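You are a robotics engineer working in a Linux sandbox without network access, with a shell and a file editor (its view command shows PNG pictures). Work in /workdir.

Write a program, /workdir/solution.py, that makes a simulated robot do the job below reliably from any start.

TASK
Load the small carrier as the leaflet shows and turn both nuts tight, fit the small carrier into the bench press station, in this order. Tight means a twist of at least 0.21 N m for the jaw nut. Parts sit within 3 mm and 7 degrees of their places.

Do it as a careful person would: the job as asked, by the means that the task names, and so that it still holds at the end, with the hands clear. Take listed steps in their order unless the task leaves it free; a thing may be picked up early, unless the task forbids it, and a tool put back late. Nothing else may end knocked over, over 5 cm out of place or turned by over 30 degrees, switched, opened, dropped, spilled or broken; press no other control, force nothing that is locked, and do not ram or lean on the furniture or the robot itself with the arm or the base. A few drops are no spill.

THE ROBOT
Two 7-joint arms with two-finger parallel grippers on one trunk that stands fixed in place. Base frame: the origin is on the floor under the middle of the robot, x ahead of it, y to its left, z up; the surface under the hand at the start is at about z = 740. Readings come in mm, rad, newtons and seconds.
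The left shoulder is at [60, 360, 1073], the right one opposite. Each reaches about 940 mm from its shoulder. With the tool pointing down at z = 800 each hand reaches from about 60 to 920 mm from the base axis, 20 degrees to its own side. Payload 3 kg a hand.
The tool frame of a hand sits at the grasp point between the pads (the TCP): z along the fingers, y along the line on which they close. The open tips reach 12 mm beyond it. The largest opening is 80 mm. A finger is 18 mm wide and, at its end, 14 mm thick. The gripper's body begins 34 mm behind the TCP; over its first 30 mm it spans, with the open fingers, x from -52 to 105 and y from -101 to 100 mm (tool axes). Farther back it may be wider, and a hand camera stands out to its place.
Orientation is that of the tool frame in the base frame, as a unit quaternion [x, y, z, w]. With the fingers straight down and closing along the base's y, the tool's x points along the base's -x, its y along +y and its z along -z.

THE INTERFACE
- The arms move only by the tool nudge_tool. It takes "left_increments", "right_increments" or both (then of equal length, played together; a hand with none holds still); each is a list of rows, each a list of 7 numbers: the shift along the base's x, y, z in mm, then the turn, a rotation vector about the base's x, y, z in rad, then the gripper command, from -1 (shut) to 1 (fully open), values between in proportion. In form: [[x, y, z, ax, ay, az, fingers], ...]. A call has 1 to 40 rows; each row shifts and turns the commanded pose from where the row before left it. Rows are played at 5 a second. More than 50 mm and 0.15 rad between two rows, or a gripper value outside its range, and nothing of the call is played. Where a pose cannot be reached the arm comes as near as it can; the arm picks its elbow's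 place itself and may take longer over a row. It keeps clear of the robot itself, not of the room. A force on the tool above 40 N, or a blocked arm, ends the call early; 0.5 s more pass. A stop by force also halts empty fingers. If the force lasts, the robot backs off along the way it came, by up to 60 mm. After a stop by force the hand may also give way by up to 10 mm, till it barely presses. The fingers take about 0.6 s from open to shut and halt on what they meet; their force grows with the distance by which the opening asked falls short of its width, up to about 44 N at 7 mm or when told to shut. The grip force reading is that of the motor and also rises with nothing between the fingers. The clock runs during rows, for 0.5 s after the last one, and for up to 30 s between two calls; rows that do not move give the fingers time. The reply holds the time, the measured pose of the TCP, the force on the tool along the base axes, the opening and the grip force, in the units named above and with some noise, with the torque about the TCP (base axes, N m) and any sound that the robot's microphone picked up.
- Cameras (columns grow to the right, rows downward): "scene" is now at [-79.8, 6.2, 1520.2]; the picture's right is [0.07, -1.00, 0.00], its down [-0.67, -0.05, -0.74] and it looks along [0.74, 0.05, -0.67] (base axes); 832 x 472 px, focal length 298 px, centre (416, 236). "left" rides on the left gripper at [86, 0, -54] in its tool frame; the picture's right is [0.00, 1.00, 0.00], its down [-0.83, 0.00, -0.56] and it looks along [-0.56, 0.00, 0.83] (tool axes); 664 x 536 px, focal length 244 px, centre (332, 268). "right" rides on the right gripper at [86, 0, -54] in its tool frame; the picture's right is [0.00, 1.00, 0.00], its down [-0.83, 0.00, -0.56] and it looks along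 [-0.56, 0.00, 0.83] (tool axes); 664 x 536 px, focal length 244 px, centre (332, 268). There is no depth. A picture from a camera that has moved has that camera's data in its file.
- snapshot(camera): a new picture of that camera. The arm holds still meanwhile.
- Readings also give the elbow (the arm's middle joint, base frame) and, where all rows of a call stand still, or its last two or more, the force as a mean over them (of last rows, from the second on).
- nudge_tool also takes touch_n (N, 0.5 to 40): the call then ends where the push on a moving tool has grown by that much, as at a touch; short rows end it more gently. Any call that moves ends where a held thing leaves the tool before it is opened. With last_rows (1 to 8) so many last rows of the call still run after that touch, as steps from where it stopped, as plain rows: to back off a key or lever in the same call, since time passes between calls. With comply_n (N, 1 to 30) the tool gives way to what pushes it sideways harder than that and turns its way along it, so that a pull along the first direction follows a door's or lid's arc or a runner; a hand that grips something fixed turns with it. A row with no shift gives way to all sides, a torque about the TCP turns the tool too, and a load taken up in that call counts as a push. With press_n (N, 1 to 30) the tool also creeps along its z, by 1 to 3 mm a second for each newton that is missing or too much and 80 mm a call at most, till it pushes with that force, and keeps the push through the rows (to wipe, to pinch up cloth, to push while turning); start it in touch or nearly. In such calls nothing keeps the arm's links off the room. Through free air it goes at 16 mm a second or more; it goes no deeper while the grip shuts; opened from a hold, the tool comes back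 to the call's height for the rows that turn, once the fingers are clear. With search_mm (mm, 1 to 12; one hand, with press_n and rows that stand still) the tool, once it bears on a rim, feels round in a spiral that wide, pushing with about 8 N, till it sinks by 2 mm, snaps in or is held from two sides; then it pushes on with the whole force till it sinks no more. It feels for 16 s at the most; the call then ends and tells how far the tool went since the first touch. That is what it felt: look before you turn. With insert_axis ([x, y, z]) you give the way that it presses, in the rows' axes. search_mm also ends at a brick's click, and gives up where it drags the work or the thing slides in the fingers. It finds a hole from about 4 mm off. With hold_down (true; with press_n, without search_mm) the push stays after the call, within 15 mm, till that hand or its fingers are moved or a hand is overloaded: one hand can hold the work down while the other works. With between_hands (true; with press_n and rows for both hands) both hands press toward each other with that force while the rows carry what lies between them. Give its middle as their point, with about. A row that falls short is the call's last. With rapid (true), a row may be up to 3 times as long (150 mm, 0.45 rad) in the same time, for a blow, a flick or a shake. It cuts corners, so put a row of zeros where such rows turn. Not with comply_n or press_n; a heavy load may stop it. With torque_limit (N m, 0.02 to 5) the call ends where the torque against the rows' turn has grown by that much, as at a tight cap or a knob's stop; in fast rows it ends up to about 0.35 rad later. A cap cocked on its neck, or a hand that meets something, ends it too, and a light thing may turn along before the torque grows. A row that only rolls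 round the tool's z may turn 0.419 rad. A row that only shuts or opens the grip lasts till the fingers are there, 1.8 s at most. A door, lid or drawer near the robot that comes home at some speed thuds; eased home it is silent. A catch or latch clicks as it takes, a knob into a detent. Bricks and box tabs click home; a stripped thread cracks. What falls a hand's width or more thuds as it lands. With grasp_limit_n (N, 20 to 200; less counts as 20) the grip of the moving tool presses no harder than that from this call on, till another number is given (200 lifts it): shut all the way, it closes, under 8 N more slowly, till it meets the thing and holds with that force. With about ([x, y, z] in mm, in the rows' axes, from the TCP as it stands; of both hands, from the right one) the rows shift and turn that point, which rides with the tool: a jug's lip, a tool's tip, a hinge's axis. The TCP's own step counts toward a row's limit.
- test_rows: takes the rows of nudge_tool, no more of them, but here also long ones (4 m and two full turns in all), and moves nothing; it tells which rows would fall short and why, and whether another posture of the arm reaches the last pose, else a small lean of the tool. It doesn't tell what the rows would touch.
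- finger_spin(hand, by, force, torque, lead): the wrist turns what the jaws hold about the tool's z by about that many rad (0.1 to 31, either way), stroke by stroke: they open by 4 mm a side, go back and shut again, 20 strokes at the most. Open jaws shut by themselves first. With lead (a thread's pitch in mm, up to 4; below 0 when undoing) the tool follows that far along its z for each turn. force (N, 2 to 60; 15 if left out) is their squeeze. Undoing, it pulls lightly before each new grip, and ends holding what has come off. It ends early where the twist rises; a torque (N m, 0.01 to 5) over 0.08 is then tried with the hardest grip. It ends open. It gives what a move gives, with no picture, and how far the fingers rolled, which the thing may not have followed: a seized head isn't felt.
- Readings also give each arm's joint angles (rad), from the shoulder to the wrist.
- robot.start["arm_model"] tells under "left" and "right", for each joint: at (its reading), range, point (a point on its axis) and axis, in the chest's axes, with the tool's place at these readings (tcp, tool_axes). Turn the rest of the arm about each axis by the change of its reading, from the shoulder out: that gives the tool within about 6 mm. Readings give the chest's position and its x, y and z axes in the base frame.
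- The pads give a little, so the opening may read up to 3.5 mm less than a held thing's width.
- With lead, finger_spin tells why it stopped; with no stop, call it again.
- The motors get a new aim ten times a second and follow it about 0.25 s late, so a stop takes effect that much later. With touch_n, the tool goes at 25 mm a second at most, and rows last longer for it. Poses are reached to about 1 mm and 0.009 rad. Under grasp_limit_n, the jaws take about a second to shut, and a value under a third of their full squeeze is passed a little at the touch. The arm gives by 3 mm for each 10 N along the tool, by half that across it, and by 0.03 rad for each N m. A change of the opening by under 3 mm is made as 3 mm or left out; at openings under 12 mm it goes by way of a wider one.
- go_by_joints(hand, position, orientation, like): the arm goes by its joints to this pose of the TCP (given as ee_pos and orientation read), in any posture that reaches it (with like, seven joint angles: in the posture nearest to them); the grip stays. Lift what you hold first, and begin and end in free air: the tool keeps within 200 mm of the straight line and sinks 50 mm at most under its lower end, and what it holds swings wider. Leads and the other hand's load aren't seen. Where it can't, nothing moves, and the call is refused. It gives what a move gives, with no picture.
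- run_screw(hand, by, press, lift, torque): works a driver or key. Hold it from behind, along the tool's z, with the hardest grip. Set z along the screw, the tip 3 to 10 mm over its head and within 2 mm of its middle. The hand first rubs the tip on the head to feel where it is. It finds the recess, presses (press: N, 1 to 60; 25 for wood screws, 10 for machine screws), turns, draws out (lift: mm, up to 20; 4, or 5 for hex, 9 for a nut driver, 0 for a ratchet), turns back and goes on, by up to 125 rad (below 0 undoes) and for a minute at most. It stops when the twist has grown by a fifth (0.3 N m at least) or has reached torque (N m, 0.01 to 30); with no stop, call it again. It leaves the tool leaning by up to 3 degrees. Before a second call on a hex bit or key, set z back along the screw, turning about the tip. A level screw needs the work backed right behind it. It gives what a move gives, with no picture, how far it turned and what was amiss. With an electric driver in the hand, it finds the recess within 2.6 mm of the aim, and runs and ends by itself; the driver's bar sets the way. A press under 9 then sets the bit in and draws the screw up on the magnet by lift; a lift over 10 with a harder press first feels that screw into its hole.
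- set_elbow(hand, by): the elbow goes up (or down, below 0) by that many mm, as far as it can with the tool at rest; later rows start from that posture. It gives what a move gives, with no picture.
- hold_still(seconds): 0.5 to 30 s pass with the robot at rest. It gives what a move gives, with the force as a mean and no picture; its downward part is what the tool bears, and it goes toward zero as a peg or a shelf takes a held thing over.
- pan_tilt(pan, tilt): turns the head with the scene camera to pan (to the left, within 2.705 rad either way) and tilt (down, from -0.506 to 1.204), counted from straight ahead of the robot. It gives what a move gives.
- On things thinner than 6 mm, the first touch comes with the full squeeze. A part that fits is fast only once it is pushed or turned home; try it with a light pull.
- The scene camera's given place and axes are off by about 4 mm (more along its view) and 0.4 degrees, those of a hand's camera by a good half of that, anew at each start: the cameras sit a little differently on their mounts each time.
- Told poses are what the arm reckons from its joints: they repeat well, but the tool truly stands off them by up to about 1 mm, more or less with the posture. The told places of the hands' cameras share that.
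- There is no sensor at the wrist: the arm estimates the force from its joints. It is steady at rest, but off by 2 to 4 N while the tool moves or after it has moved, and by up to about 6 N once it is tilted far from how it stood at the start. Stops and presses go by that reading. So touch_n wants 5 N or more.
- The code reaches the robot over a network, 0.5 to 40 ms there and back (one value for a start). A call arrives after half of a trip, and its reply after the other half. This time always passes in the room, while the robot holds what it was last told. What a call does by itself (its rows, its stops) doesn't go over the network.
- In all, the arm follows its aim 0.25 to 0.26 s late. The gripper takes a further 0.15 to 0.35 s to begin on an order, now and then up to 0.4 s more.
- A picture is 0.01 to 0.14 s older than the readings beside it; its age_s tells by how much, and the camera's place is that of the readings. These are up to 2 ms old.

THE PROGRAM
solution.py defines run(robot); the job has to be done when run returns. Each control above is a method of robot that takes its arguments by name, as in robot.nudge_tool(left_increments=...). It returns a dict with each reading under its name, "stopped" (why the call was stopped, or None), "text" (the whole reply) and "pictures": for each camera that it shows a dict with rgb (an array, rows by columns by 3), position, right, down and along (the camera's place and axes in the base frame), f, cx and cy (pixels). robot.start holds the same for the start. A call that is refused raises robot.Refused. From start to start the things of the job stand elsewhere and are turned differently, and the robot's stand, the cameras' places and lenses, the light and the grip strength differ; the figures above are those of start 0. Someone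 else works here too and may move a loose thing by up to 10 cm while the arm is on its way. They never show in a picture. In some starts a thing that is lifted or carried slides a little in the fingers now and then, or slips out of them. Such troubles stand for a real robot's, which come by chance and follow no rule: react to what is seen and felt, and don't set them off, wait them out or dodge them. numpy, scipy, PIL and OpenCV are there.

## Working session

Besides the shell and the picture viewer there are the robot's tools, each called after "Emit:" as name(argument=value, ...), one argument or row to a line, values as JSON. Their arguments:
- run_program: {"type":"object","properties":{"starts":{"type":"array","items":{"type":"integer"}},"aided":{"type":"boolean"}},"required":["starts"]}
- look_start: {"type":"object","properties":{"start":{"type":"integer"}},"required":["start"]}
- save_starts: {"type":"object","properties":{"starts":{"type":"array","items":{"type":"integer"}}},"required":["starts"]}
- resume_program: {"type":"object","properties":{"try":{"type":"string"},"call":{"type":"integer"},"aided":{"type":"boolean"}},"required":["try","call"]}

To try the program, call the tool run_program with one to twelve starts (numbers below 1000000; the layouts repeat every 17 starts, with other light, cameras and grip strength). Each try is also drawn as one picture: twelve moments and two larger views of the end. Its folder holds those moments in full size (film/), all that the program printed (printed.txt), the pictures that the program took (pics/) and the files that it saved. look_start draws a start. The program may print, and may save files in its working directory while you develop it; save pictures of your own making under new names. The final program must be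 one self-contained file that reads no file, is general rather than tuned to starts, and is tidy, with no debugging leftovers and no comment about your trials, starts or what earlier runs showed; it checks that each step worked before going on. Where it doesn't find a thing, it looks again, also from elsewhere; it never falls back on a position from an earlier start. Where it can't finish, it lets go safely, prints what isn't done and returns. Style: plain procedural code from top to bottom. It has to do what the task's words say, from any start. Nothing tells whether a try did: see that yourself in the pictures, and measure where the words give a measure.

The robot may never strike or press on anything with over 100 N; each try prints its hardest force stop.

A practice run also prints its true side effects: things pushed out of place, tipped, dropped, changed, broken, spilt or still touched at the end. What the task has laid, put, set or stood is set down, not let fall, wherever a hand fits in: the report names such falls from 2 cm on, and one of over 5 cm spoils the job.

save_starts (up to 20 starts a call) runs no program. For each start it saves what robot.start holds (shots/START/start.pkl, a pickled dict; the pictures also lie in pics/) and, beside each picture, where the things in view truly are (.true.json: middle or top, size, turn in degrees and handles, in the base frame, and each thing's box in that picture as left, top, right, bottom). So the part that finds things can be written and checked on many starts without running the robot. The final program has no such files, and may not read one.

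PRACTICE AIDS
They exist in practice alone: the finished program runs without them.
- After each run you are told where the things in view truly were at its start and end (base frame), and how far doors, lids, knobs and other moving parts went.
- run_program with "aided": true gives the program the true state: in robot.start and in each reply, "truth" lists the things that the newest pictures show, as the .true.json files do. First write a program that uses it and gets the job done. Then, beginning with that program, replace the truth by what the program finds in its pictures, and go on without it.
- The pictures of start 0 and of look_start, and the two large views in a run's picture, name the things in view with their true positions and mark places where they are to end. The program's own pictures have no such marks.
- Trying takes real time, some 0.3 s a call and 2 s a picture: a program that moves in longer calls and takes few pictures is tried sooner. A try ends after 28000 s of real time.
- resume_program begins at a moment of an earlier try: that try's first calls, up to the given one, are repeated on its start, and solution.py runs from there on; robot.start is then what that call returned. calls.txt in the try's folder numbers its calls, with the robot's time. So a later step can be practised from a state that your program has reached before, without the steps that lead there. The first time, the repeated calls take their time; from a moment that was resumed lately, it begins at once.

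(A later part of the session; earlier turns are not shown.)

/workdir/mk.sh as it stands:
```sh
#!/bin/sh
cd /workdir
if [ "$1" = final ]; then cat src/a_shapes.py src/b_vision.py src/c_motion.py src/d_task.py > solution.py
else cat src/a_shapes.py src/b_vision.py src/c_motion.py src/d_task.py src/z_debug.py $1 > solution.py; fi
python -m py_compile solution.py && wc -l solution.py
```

```bash
cd /workdir && ./mk.sh && wc -l solution.py src/*.py && cat src/d_task.py
```

```text
1724 solution.py
  1724 solution.py
     9 src/_inj.py
    15 src/_off.py
    26 src/_res.py
    44 src/_x4.py
    35 src/_x5.py
    32 src/_x6.py
   227 src/a_shapes.py
   190 src/b_vision.py
   268 src/c_motion.py
   847 src/d_task.py
   192 src/z_debug.py
  3609 total


# ---------------------------------------------------------------- the job's things
# A part is gripped across its own x, with the camera on the side of its y.
# body: half x, half y, bottom and top of what the fingers close on; grip: the TCP over the part's bottom;
# entry: how far over its seat it first meets the stack; rest: how far over it the hand lets go;
# fallen: the turns at which it comes to rest when it doesn't stand.

LYING, FLAT, UPSIDE_DOWN = turn(x=90), turn(z=-90) @ turn(y=90), turn(x=180)
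TUMBLED = [LYING, turn(x=102), UPSIDE_DOWN]
PARTS = {
    "dowel": dict(body=(6, 6, 0, 26.4), grip=(0, 0, 23), entry=9, rest=0, fallen=[LYING]),
    "pad": dict(body=(26, 48, 0, 8), grip=(0, 5, 13), entry=17, rest=5.5, fallen=[]),
    "side plate": dict(body=(2.7, 25, 0, 34), grip=(0, 0, 41), entry=16, rest=0, fallen=[FLAT] + TUMBLED),
    "head": dict(body=(23, 35.8, 37, 54), grip=(0, 0, 50), entry=29, rest=0, fallen=[]),
    "jaw": dict(body=(18, 80, 0, 10), grip=(0, 0, 13), entry=24, rest=0, fallen=[]),
    "nut": dict(body=(15, 15, 5.6, 14.6), grip=(0, 0, 13.5), entry=7, rest=0, fallen=TUMBLED + [turn(x=38)]),
    "guide": dict(body=(5.8, 5.8, 0, 40), grip=(0, 0, 38), entry=24, rest=0, fallen=[LYING]),
    "drift": dict(body=(7.7, 7.7, 13, 33), grip=(0, 0, 27), entry=13, rest=0, fallen=TUMBLED),
}
ROUND = ("dowel", "nut", "guide", "drift")
REVERSIBLE = ("dowel", "guide")
BOARDS = {"left": "head board", "right": "jaw board"}

# The leaflet's order: name, kind, hand, place on that hand's board, seat in the carrier (x, y, z, yaw).
STACK = [
    ("left dowel", "dowel", "left", (-105, 30, 4), (0, 32, 3, 20)),
    ("right dowel", "dowel", "left", (-105, 75, 4), (0, -32, 3, 160)),
    ("nylon pad", "pad", "left", (60, -62, 14), (0, 0, 12, 0)),
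    ("far side plate", "side plate", "left", (-45, -50, 4), (43.5, 0, 3, 0)),
    ("near side plate", "side plate", "left", (-45, 50, 4), (-43.5, 0, 3, 0)),
    ("finned head", "head", "left", (60, 62, 14), (0, 0, 20, 0)),
    ("clamp jaw", "jaw", "right", (62, 0, 18), (0, 0, 74, 180)),
    ("left nut", "nut", "right", (-5.5, -40, 18), (0, 66, 91, 180)),
    ("right nut", "nut", "right", (-5.5, 40, 18), (0, -66, 91, 180)),
]
TOOLS = [
    ("left guide", "guide", "right", (-65, 66, 4), (0, 18, 60, 180)),
    ("right guide", "guide", "right", (-65, 22, 4), (0, -18, 60, 180)),
    ("left drift", "drift", "right", (-65, -22, 5), (0, 18, 87, 180)),
    ("right drift", "drift", "right", (-65, -66, 5), (0, -18, 87, 180)),
]
NUTS = ["left nut", "right nut"]
JAW_AT_NUTS = 31.0      # the x on its board at which the jaw comes close to the nuts
JAW_TOP = 84.0          # in the carrier
PITCH = 1.25
TWIST = 0.22            # N m

# In the press's axes: its bed, the carrier's places along x, and the room that its column and head take.
BED, BED_EDGE = 30.0, -73.5
WORK_PLACE, BEFORE_BED, NOSE_ON_BED = -320.0, -162.0, -105.0
TOWER = box(50, 0, 90, 110, BED, 600)

# Poses of the tool: on a part, on a part that is to be tipped up, and on the carrier, which tips about CAP.
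ACROSS = turn(z=-90) @ DOWN
TIPPING = shift(z=16) @ ACROSS @ turn(y=52)
BY_BLOCK = shift(-66, 0, 25) @ DOWN
BY_BAR = shift(-107, 0, 24.5) @ turn(y=-20) @ DOWN
BY_CAP = shift(-151, 0, 28) @ turn(y=-30) @ DOWN
BY_JAW = {hand: shift(0, 69 * s, 81) @ turn(x=-35 * s) @ turn(z=-90 * s) @ DOWN for hand, s in SIDE.items()}
CAP = shift(-153, 0, 2)

bench = {}      # the poses of the press, the boards and the carrier
waiting = {}    # the parts on the boards: kind, board and place on it
loaded = {}     # the parts in the carrier: kind and seat
held = {}       # the part in the fingers: kind, width and pose in the tool frame


def stack(without=None):
    """The shape of the carrier with what has been loaded."""
    return joined(SHAPES["carrier"],
                  *[placed(SHAPES[kind], seat) for name, (kind, seat) in loaded.items() if name != without])


def things():
    """What stands on the bench, as shapes with their poses."""
    return ([(stack(), bench["carrier"]), (TOWER, bench["press"])]
            + [(SHAPES[name], bench[name]) for name in ("press", *BOARDS.values())]
            + [(SHAPES[kind], bench[board] @ place) for kind, board, place in waiting.values()])


def width_of(kind):
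    return 2 * PARTS[kind]["body"][0]


def corners_of(kind):
    return np.vstack(SHAPES[kind]["corners"])


def outline_of(kind):
    return np.vstack([SHAPES[kind]["edges"][:, :3], corners_of(kind)])


def length_of(kind):
    return corners_of(kind)[:, 2].max()


def middle_of(kind, pose):
    return shift(*moved(pose, (0, 0, length_of(kind) / 2)))


def usual_grasp(kind):
    return shift(*PARTS[kind]["grip"]) @ ACROSS


def equals(kind, pose):
    """The pose, and the others in which a part looks the same."""
    ends = [pose] + ([pose @ shift(z=length_of(kind)) @ UPSIDE_DOWN] if kind in REVERSIBLE else [])
    spins = sorted(range(-150, 181, 30), key=abs) if kind in ROUND else (0, 180)
    return [end @ turn(z=spin) for end in ends for spin in spins]


def resting(kind, stance):
    """A part's pose when it rests at that turn with its middle over the origin."""
    x, y, _ = middle_of(kind, stance)[:3, 3]
    return shift(-x, -y, -moved(stance, corners_of(kind))[:, 2].min()) @ stance


# ---------------------------------------------------------------- finding things

def overviews(hand, guess):
    """Views from above of the surroundings of a pose, each from another place."""
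    for aside_x, aside_y in ((0, 0), (-70, 80), (-70, -80), (-130, 0)):
        x, y = min(guess[0, 3] - 30, 690) + aside_x, guess[1, 3] + aside_y
        travel(hand, within_reach(hand, pose_from(x, y, 975, 0, 14, 0)), 80)
        yield look(hand)


def find(hand, name):
    """Finds the press, a board or the carrier, standing level within 150 mm of where it is thought to be."""
    shape, least = (stack(), 0.55) if name == "carrier" else (SHAPES[name], 0.85 if name == "jaw board" else 0.75)
    for view in overviews(hand, bench[name]):
        pose, share = search_level(view, shape, bench[name], 150, range(-44, 45, 4))
        if share > least:
            bench[name] = upright(*pose[:2, 3], TABLE, yaw_of(pose))
            return
    raise RuntimeError(f"the {name} was not found")


def survey():
    for hand, name, x, y in (("right", "jaw board", 720, -180), ("left", "head board", 720, 360),
                             ("left", "press", 940, 90), ("left", "carrier", 720, 90)):
        if name != "jaw board":
            park("right")
        bench[name] = upright(x, y, TABLE)
        find(hand, name)
    for name, kind, hand, place, seat in STACK + TOOLS:
        waiting[name] = (kind, BOARDS[hand], upright(*place, seat[3]))


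def follow_carrier(view, without=None):
    """Brings the carrier's pose up to date from a close view. Returns whether it was seen."""
    for radius, yaws, least in ((6, (-2, 0, 2), 0.5), (120, range(-30, 31, 3), 0.6)):
        pose, share = search_level(view, stack(without), bench["carrier"], radius, yaws)
        if share > least:
            bench["carrier"] = upright(*pose[:2, 3], TABLE, yaw_of(pose))
            return True
    return False


def over_carrier(hand, place, opening):
    """Takes the open hand to a place given in the carrier's axes, and makes sure that the carrier is there."""
    for _ in range(5):
        before = bench["carrier"]
        travel(hand, within_reach(hand, before @ place), opening)
        if not follow_carrier(look(hand)):
            find(hand, "carrier")
        elif apart(before @ place, bench["carrier"] @ place) < 4:
            move(hand, within_reach(hand, shift(z=-4) @ bench["carrier"] @ place), step=5)
            return
    raise RuntimeError("the carrier can't be seen clearly")


def over_part(hand, kind, pose):
    """Takes the open hand over a standing part. Returns its pose as seen from there, or None if it isn't seen."""
    for _ in range(4):
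        travel(hand, within_reach(hand, shift(z=32) @ pose @ usual_grasp(kind)), width_of(kind) + WIDER)
        seen, share = search_level(behind(look(hand), *things()), SHAPES[kind], pose, 14,
                                   [0] if kind in ROUND else range(-9, 10, 3))
        if share < 0.6:
            return None
        seen = upright(*seen[:2, 3], pose[2, 3], yaw_of(pose if kind in ROUND else seen))
        if apart(seen, pose) < 5:
            return seen
        pose = seen
    return None


def twins(kind):
    """The middles of the other parts of a kind."""
    return ([middle_of(kind, bench[board] @ place) for other, board, place in waiting.values() if other == kind]
            + [middle_of(kind, bench["carrier"] @ seat) for other, seat in loaded.values() if other == kind])


def sightings(views, kind, centre, radius, relief, count):
    """For each way in which a part can rest, the poses within radius of a place at which that is likeliest."""
    middles, half = tiles(radius)
    poses = []
    for stance in [np.eye(4)] + PARTS[kind]["fallen"]:
        on_end = abs(stance[2, 2]) > 0.99
        if on_end and kind in ROUND:
            yaws = [0]
        else:
            yaws = range(0, 180, 6) if on_end or kind in REVERSIBLE else range(0, 360, 10)
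        together, alone = [], []
        for middle in middles:
            place = middle @ upright(*centre[:2, 3], TABLE)
            shifts = grid_of(np.eye(3)[:2], (half, half), 2 * pixel_size(views, place))
            shifts[:, 2] = ground(relief, moved(place, shifts)) - TABLE
            free = np.all([np.linalg.norm((moved(place, shifts) - twin[:3, 3])[:, :2], axis=1) > 9
                           for twin in twins(kind)], axis=0)
            for pose in [place @ turn(z=yaw) @ resting(kind, stance) for yaw in yaws]:
                merit = free * np.array([merits(view, SHAPES[kind], pose, shifts) for view in views])
                for trials, score in [(together, merit.mean(0))] + [(alone, single) for single in merit]:
                    trials.append((score.max(), shift(*shifts[score.argmax()]) @ pose))
        poses += likeliest(together, count) + likeliest(alone, count // 2)
    return poses


def refine(views, kind, pose, leans, relief):
    """The best match of a part near a pose, at any of the given leans from it, and its share.

    A match counts for less where much of it is hidden, and for nothing where it is another part, is sunk or floats.
    """
    shape, middle = SHAPES[kind], middle_of(kind, pose)
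    poses = [middle @ turn(x, y, z) @ inverse(middle) @ pose for x in leans for y in leans for z in (-7, 0, 7)]
    pose, share = search(views, shape, poses, np.eye(3), (5, 5, 8), (3, 3, 3, 8, 8, 8))
    outline = moved(pose, outline_of(kind))
    other = any(np.linalg.norm((middle_of(kind, pose) - twin)[:3, 3]) < 8 for twin in twins(kind))
    sunk = outline[:, 2].max() < np.median(ground(relief, outline)) + 0.6 * min(width_of(kind), length_of(kind))
    if other or sunk or overlap(maximum_filter(relief, 5), pose, outline_of(kind)) < -5:
        return pose, 0.0
    in_sight = sum(len(seen_edges(view, shape, pose)[0]) for view in views)
    in_all = sum(len(seen_edges(dict(view, solids=[]), shape, pose)[0]) for view in views)
    return pose, share * min(1, in_sight / (0.6 * in_all + 1))


def hand_for_side(hand, pose):
    """The given hand, or the other one where the pose lies well on that one's side."""
    return "left" if pose[1, 3] > 165 else "right" if pose[1, 3] < -150 else hand


def hand_for(hand, pose):
    hand = hand_for_side(hand, pose)
    make_way_for(hand)
    return hand


def look_round(hand, place):
    """Finds the carrier and the boards anew, if they stand near a place."""
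    for name in ("carrier", *BOARDS.values()):
        if apart(bench[name], place) < 220:
            find(hand_for(hand, bench[name]), name)


def ranked(views, kind, poses, relief):
    """The matches of a part near the given poses, the best first."""
    views = [behind(view, *things()) for view in views]
    found = [refine(views, kind, pose, (-30, -15, 0, 15, 30), relief) for pose in poses]
    return sorted(found, key=lambda match: -match[1])


def look_closely(hand, kind, middle, guesses, relief):
    """Looks at a supposed part from near by and from three sides. Returns its pose and its share."""
    hand, views = hand_for(hand, middle), []
    for wound in (-120, 0, 120):
        above = within_reach(hand, pose_from(*middle[:2, 3], middle[2, 3] + 60, 0, 0, middle_yaw(hand, middle) + wound))
        higher = max(0, overlap(relief, above, hand_points(80)) + HEADROOM)
        if higher < 100 and spare_reach(hand, above) > 0:
            travel(hand, shift(z=higher) @ above, 80)
            views.append(look(hand))
    if not views:
        return middle, 0.0
    poses = [guess for guess in guesses if apart(guess, middle) < 25] + sightings(views, kind, middle, 12, relief, 1)
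    pose, _ = ranked(views, kind, poses, relief)[0]
    pose, share = refine([behind(view, *things()) for view in views], kind, pose, (-7, 0, 7), relief)
    sunk = overlap(relief, pose, outline_of(kind))
    return shift(z=sunk) @ pose if abs(sunk) < 2 else pose, share


def find_loose(hand, name, kind, lost, last):
    """Finds a part that has fallen or been moved, beginning where it was lost."""
    relief, checked = relief_of(things()), []
    guesses = [last] + [pose for _, other, owner, home, seat in STACK + TOOLS if other == kind
                        for pose in (bench[BOARDS[owner]] @ upright(*home), bench["carrier"] @ upright(*seat))]
    elsewhere = [bench["press"] @ shift(x, y) for x in (-350, -160) for y in range(-320, 631, 190)]
    for centre in [lost] + sorted(elsewhere, key=lambda centre: apart(centre, lost)):
        views = list(itertools.islice(overviews(hand_for(hand, centre), centre), 3))
        poses = sightings(views, kind, centre, 100, relief, max(3, 10 - 4 * len(PARTS[kind]["fallen"])))
        poses += [guess for guess in guesses if apart(guess, centre) < 150]
        for guess, far_share in ranked(views, kind, poses, relief):
            middle = middle_of(kind, guess)
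            if far_share > 0.55 and all(apart(middle, other) > 12 for other in checked):
                checked.append(middle)
                pose, share = look_closely(hand, kind, middle, [guess] + guesses, relief)
                if share > 0.62:
                    return pose
    raise RuntimeError(f"the {name} was not found")


# ---------------------------------------------------------------- choosing a grip
# A hold is a part's pose in the tool frame.

def hold_for_seat(hand, kind, seat, hold, width, relief):
    """The hold, counted so that the hand fits over the seat; None where it fits in no way."""
< truncated lines 321-507 >
...              into_part @ (1.5, 0.3, 2, 1.5, 3, 0.5))
    if slid_share > max(share + 0.12, 0.55):
        held["hold"] = inverse(tool) @ slid
    elif share > 0.5:
        held["hold"] = inverse(tool) @ pose


def line_up(hand, seat):
    """Holds the part just over its seat, true to it by sight. Returns whether it is there."""
    entrance = shift(z=PARTS[held["kind"]]["entry"]) @ seat
    if not carry(hand, shift(z=11) @ bench["carrier"] @ entrance):
        return False
    view = look(hand)
    if not holding(hand, held["width"]):
        return False
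    see_hold(behind(view, (stack(), bench["carrier"])))
    if not follow_carrier(behind(view, (SHAPES[held["kind"]], view["tool"] @ held["hold"]))):
        return False
    hover = bench["carrier"] @ entrance @ inverse(held["hold"])
    if not alike(hover, tool_pose(hand), 4, 3):
        return False
    sink_to(hand, shift(z=2) @ hover)
    return holding(hand, held["width"])


def insert(hand, seat):
    """Lowers a lined-up part, feeling for the way where a rim holds it up. Returns whether it is on its seat."""
    def height():
        return (tool_pose(hand) @ held["hold"])[2, 3] - TABLE - seat[2, 3] - rest

    rest = PARTS[held["kind"]]["rest"]
    for feeling in ({}, {"search_mm": 4}, {"search_mm": 4}):
        if holding(hand, held["width"]):
            move(hand, shift(z=-height() - 2) @ tool_pose(hand), step=3, touch_n=7)
        if holding(hand, held["width"]) and height() > max(2, rest):
            play(hand, np.zeros((12, 6)), press_n=9, insert_axis=[0, 0, -1], **feeling)
        if holding(hand, held["width"]) and height() < max(2.5, rest):
            return True
    return False


def put_on_seat(hand, seat):
    """Puts the held part on its seat and lets go. Returns whether it did."""
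    for _ in range(5):
        hold = hold_for_seat(hand, held["kind"], seat, held["hold"], held["width"], relief_of(things()))
        if hold is None or not holding(hand, held["width"]):
            break
        held["hold"] = hold
        if line_up(hand, seat) and insert(hand, seat):
            if PARTS[held["kind"]]["rest"]:
                rise(hand, 1.5)
            grip(hand, held["width"] + LOOSE)
            rise(hand, 30)
            return True
    return False


def put_on_bench(hand, place):
    """Sets the part down, if it is still held, where it can be gripped anew. Returns where it last stood."""
    way = hold_for_bench(held["kind"], held["hold"], held["width"])
    if way is not None and holding(hand, held["width"]):
        held["hold"], rest = way
        place = room_for(hand, held["kind"], held["hold"], held["width"], rest)
        if carry(hand, shift(z=14) @ place):
            see_hold(look(hand))
            sink_to(hand, shift(z=3) @ place @ inverse(held["hold"]))
    let_go(hand)
    return place


def on_seat(kind, pose, seat):
    place = bench["carrier"] @ seat
    return any(alike(same, place, 2.5, 17 if kind in ROUND else 4) and tilt_of(same) < 5
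               and abs(same[2, 3] - place[2, 3]) < 2.5 for same in equals(kind, pose))


def seen_seated(hand, kind, seat):
    """Whether the picture shows a part on its seat."""
    view = look(hand)
    follow_carrier(behind(view, (SHAPES[kind], bench["carrier"] @ seat)))
    view, place = behind(view, (stack(), bench["carrier"])), bench["carrier"] @ seat
    pose, share = search([view], SHAPES[kind], [place], (place[:3, 2], place[:3, 0]), (3, 1), (0.5, 0.4, 3, 1, 1, 1))
    return share > 0.55 and on_seat(kind, pose, seat)


def load(name, hand, seat):
    """Brings a part from its board to its seat, taking it up again wherever it has fallen."""
    kind, board, home = waiting.pop(name)
    make_way_for(hand)
    last, misses = bench[board] @ home, 0
    pose = over_part(hand, kind, last)
    for _ in range(14):
        if pose is None:
            lost = tool_pose(hand)
            look_round(hand, lost)
            pose = find_loose(hand, name, kind, lost, last)
            hand = hand_for(hand, pose)
            if on_seat(kind, pose, seat):
                break
        last, pose = pose, None
        room = (inverse(bench[board]) @ last)[0, 3] - JAW_AT_NUTS
        if kind == "jaw" and spare_reach(hand, last @ usual_grasp(kind)) < 0 and tilt_of(last) < 2.5 and room > 5:
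            pose = over_part(hand, kind, draw_closer(hand, last, min(room, 40)))
            continue
        grasp = next(itertools.islice(grasps_for(hand, kind, last, seat), misses // 2, 2), None)
        if grasp is None:
            drag_clear(hand, kind, last)
            misses = 0
        elif not pick(hand, kind, *grasp):
            misses += 1
        elif put_on_seat(hand, seat):
            if seen_seated(hand, kind, seat):
                break
        else:
            last, misses = put_on_bench(hand, last), 0
    else:
        raise RuntimeError(f"the {name} could not be put on its seat")
    loaded[name] = (kind, seat)


# ---------------------------------------------------------------- the carrier on the bench

def take_hold(grasp, width, opening):
    """Grips the carrier with the left hand."""
    make_way_for("left")
    for _ in range(3):
        over_carrier("left", shift(z=40) @ grasp, opening)
        target = within_reach("left", bench["carrier"] @ grasp)
        move("left", target, step=10, touch_n=8)
        if tool_pose("left")[2, 3] < target[2, 3] + 3:
            grip("left", 0)
            if holding("left", width):
                return
            grip("left", opening)
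        rise("left", 40)
    raise RuntimeError("the carrier could not be gripped")


def slide_carrier(along):
    """Slides the carrier by its handle till it stands square before the press, that far along the press's x."""
    place = bench["press"] @ shift(along)
    for _ in range(5):
        if alike(bench["carrier"], place, 12, 5):
            return
        grasp, width = (BY_BAR, 28) if loaded else (BY_BLOCK, 32)
        take_hold(grasp, width, 56)
        grasp_now = inverse(bench["carrier"]) @ tool_pose("left")
        move("left", shift(z=0.5) @ place @ grasp_now, step=10, swing=2.5)
        reached = tool_pose("left") @ inverse(grasp_now)
        bench["carrier"] = upright(*reached[:2, 3], TABLE, yaw_of(reached))
        grip("left", 56)
        rise("left", 40)
        over_carrier("left", shift(z=60) @ grasp, 56)
    raise RuntimeError("the carrier could not be brought before the press")


# ---------------------------------------------------------------- nuts

def roll(angle, swing, lead=0.0, **options):
    """Turns the right tool about the vertical, following a thread of that lead."""
    count = int(abs(angle) / swing) + 1
    return play("right", [[0, 0, lead * angle / 360 / count, 0, 0, np.radians(angle / count)]] * count, **options)


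def around_nut(name):
    """Puts the open fingers round a nut, with the wrist wound back. Returns the nut's gap to the jaw."""
    def grasp():
        centre = bench["carrier"] @ loaded[name][1] @ shift(z=15)
        return pose_from(*centre[:3, 3], 0, 0, middle_yaw("right", centre) + 150)

    if apart(tool_pose("right"), grasp()) > 5:
        over_carrier("right", inverse(bench["carrier"]) @ shift(z=30) @ grasp(), width_of("nut") + WIDER)
        move("right", grasp(), step=10, touch_n=8)
    else:
        roll((coordinates("right", grasp()) - coordinates("right", tool_pose("right")))[5], 23)
    view = look("right")
    if not follow_carrier(view, without=name):
        raise RuntimeError("the carrier can't be seen clearly")
    seat = loaded[name][1]
    pose, share = search([behind(view, (stack(without=name), bench["carrier"]))], SHAPES["nut"],
                         [bench["carrier"] @ seat], [(0, 0, 1)], [4], (0.4, 0.4, 3, 0.1, 0.1, 0.1))
    if share < 0.5:
        raise RuntimeError(f"the {name} is not on its stud")
    loaded[name] = ("nut", upright(*seat[:2, 3], max(pose[2, 3] - TABLE, JAW_TOP)))
    if np.linalg.norm((grasp() - tool_pose("right"))[:3, 3]) > 0.9:
        move("right", grasp())
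    return pose[2, 3] - TABLE - JAW_TOP


def run_down(name):
    """Runs a nut down to just over the jaw; any farther, and one nut alone would tip the jaw."""
    for _ in range(12):
        gap = around_nut(name)
        if gap < 1.3:
            return
        angle = min(300, (gap - 0.8) / PITCH * 360)
        grip("right", 0)
        roll(-angle, 23, PITCH)
        grip("right", width_of("nut") + WIDER)
        loaded[name] = ("nut", shift(z=-angle / 360 * PITCH) @ loaded[name][1])
    raise RuntimeError(f"the {name} does not run down")


def tighten(name):
    """Turns a nut till the fingers slip round it. Returns whether it withstood the needed twist before that.

    A weak grip has to turn briskly to pass on enough twist.
    """
    around_nut(name)
    grip("right", 0)
    firm = not roll(-30, 6, torque_limit=TWIST)
    roll(-250, 23 if reading("right", "gripper_force") < 33 else 12, PITCH)
    grip("right", width_of("nut") + WIDER)
    return firm


def tighten_nuts():
    """Tightens the nuts by turns with the right hand, while the left one holds the carrier.

    The sense of twist is coarse, so each nut has to prove firm four times.
    """
    slide_carrier(WORK_PLACE)
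    take_hold(BY_CAP, 40, 60)
    for name in NUTS:
        run_down(name)
    proofs = dict.fromkeys(NUTS, 0)
    for name in NUTS[::-1] * 14:
        proofs[name] += tighten(name)
        if min(proofs.values()) >= 4:
            break
    else:
        raise RuntimeError("the nuts do not get tight")
    rise("right", 60, step=20)
    grip("left", 60)
    rise("left", 50)


# ---------------------------------------------------------------- the press

def tipped(angle):
    """The carrier with its nose raised by that angle and its handle's cap on the bench."""
    return shift(CAP[0, 3]) @ turn(y=-angle) @ inverse(CAP)


def see_at_press():
    """Looks at the carrier and the press together. Returns the carrier's pose in the press's axes."""
    press = bench["press"]
    along = (inverse(press) @ bench["carrier"])[0, 3]
    stances = [np.eye(4), shift(z=BED)] + [tipped(angle) for angle in range(3, 16, 2)]
    poses = [press @ shift(along + x) @ turn(z=yaw) @ stance
             for x in (-40, 0, 40) for yaw in range(-6, 7, 2) for stance in stances]
    for aside in (0, 50, -50):
        travel("left", press @ shift(min(along - 100, -235), aside, 190) @ turn(y=-5) @ DOWN, 80)
        view = look("left")
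        pose, share = search([view], stack(), poses, press[:3, :2].T, (20, 15), (4, 4, 1.5, 1.5, 1.5, 3))
        if share > 0.5:
            bench["carrier"] = pose
            press, share = fit([behind(view, (stack(), pose))], SHAPES["press"], press, (2, 2, 0.7, 0.1, 0.1, 0.3))
            if share > 0.6:
                bench["press"] = upright(*press[:2, 3], TABLE, yaw_of(press))
            return inverse(bench["press"]) @ pose
    find("left", "carrier")
    return inverse(bench["press"]) @ bench["carrier"]


def nose_onto_bed():
    """Takes the carrier by both ends of its jaw, tips it up on its cap and rests its nose on the press's bed."""
    for hand, grasp in BY_JAW.items():
        travel(hand, bench["carrier"] @ grasp @ shift(z=-40), 56)
        move(hand, bench["carrier"] @ grasp @ shift(z=-25))
        move(hand, bench["carrier"] @ grasp, step=8, touch_n=8)
    for hand in SIDE:
        grip(hand, 0)
    hold = inverse(tool_pose("right")) @ bench["carrier"]
    start = (inverse(bench["press"]) @ bench["carrier"])[0, 3]
    for along, angle, options in ((start, 14, {}), (NOSE_ON_BED, 14, {}), (NOSE_ON_BED, 9, dict(touch_n=12))):
        if all(holding(hand, width_of("jaw")) for hand in SIDE):
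            move_together(bench["carrier"] @ CAP, bench["press"] @ shift(along) @ tipped(angle) @ CAP, 12, **options)
            bench["carrier"] = tool_pose("right") @ hold
    for hand in SIDE:
        let_go(hand)
    park("right")


def push_home(force):
    """Takes the carrier by its handle, levels it and slides it in. Returns whether it met a stop."""
    target, met = bench["carrier"] @ BY_BAR, False
    travel("left", shift(-15, 0, 45) @ target, 52)
    move("left", shift(-10, 0, 30) @ target, step=10)
    move("left", target, step=8, touch_n=8)
    grip("left", 0)
    if holding("left", 28):
        start = (inverse(bench["press"]) @ bench["carrier"])[0, 3]
        move("left", bench["press"] @ shift(start, 0, BED + 1.5) @ BY_BAR, step=3, swing=1)
        if holding("left", 28):
            met = not move("left", bench["press"] @ shift(14, 0, BED + 1) @ BY_BAR, step=5, touch_n=force)
        stop = (inverse(bench["press"]) @ tool_pose("left") @ inverse(BY_BAR))[0, 3]
        for back in (1.5, 2.2, 2.2):
            move("left", bench["press"] @ shift(stop - back, 0, BED) @ BY_BAR)
        bench["carrier"] = tool_pose("left") @ inverse(BY_BAR)
        met = met and holding("left", 28)
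    grip("left", 52)
    move("left", shift(-25, 0, 60) @ tool_pose("left"), step=12)
    return met


def fit_into_press():
    slide_carrier(BEFORE_BED)
    at_stop = False
    for attempt in range(12):
        at = see_at_press()
        nose = moved(at, (54, 0, 0))
        if at_stop and alike(at, np.eye(4), 7, 3) and abs(at[2, 3] - BED) < 4:
            return
        if nose[0] > BED_EDGE + 10 and nose[2] > BED - 8:
            at_stop = push_home(min(15 + 2 * attempt, 25))
        elif tilt_of(at) < 2.5 and not alike(at, shift(BEFORE_BED), 15, 7):
            slide_carrier(BEFORE_BED)
        else:
            nose_onto_bed()
    raise RuntimeError("the carrier does not go home in the press")


# ---------------------------------------------------------------- the job

def wind_up():
    """Lets go of whatever is still held and takes both hands clear."""
    busy = [hand for hand in SIDE if tool_pose(hand)[2, 3] < TRAVEL_HEIGHT or rig["opening"][hand] == 0]
    for action, hands in ((let_go, busy), (park, SIDE)):
        for hand in hands:
            with contextlib.suppress(RuntimeError, rig["robot"].Refused):
                action(hand)


def run(robot):
    rig.update(robot=robot, readings=robot.start, opening={"left": 80, "right": 80}, lens={})
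    for record in (bench, waiting, loaded, held):
        record.clear()
    left_to_do = ["loading the stack", "tightening the nuts", "loading the guides and drifts", "fitting into the press"]
    try:
        survey()
        slide_carrier(WORK_PLACE)
        for name, _, hand, _, seat in STACK:
            load(name, hand, upright(*seat))
        left_to_do.pop(0)
        tighten_nuts()
        left_to_do.pop(0)
        for name, _, hand, _, seat in TOOLS:
            load(name, hand, upright(*seat))
        left_to_do.pop(0)
        fit_into_press()
        park("left")
        print("Done: the carrier is loaded, its nuts are tight and it stands in the press.")
    except (RuntimeError, ValueError, robot.Refused) as trouble:
        print(f"Stopped: {trouble}. Not done: {', '.join(left_to_do)}.")
        wind_up()
```

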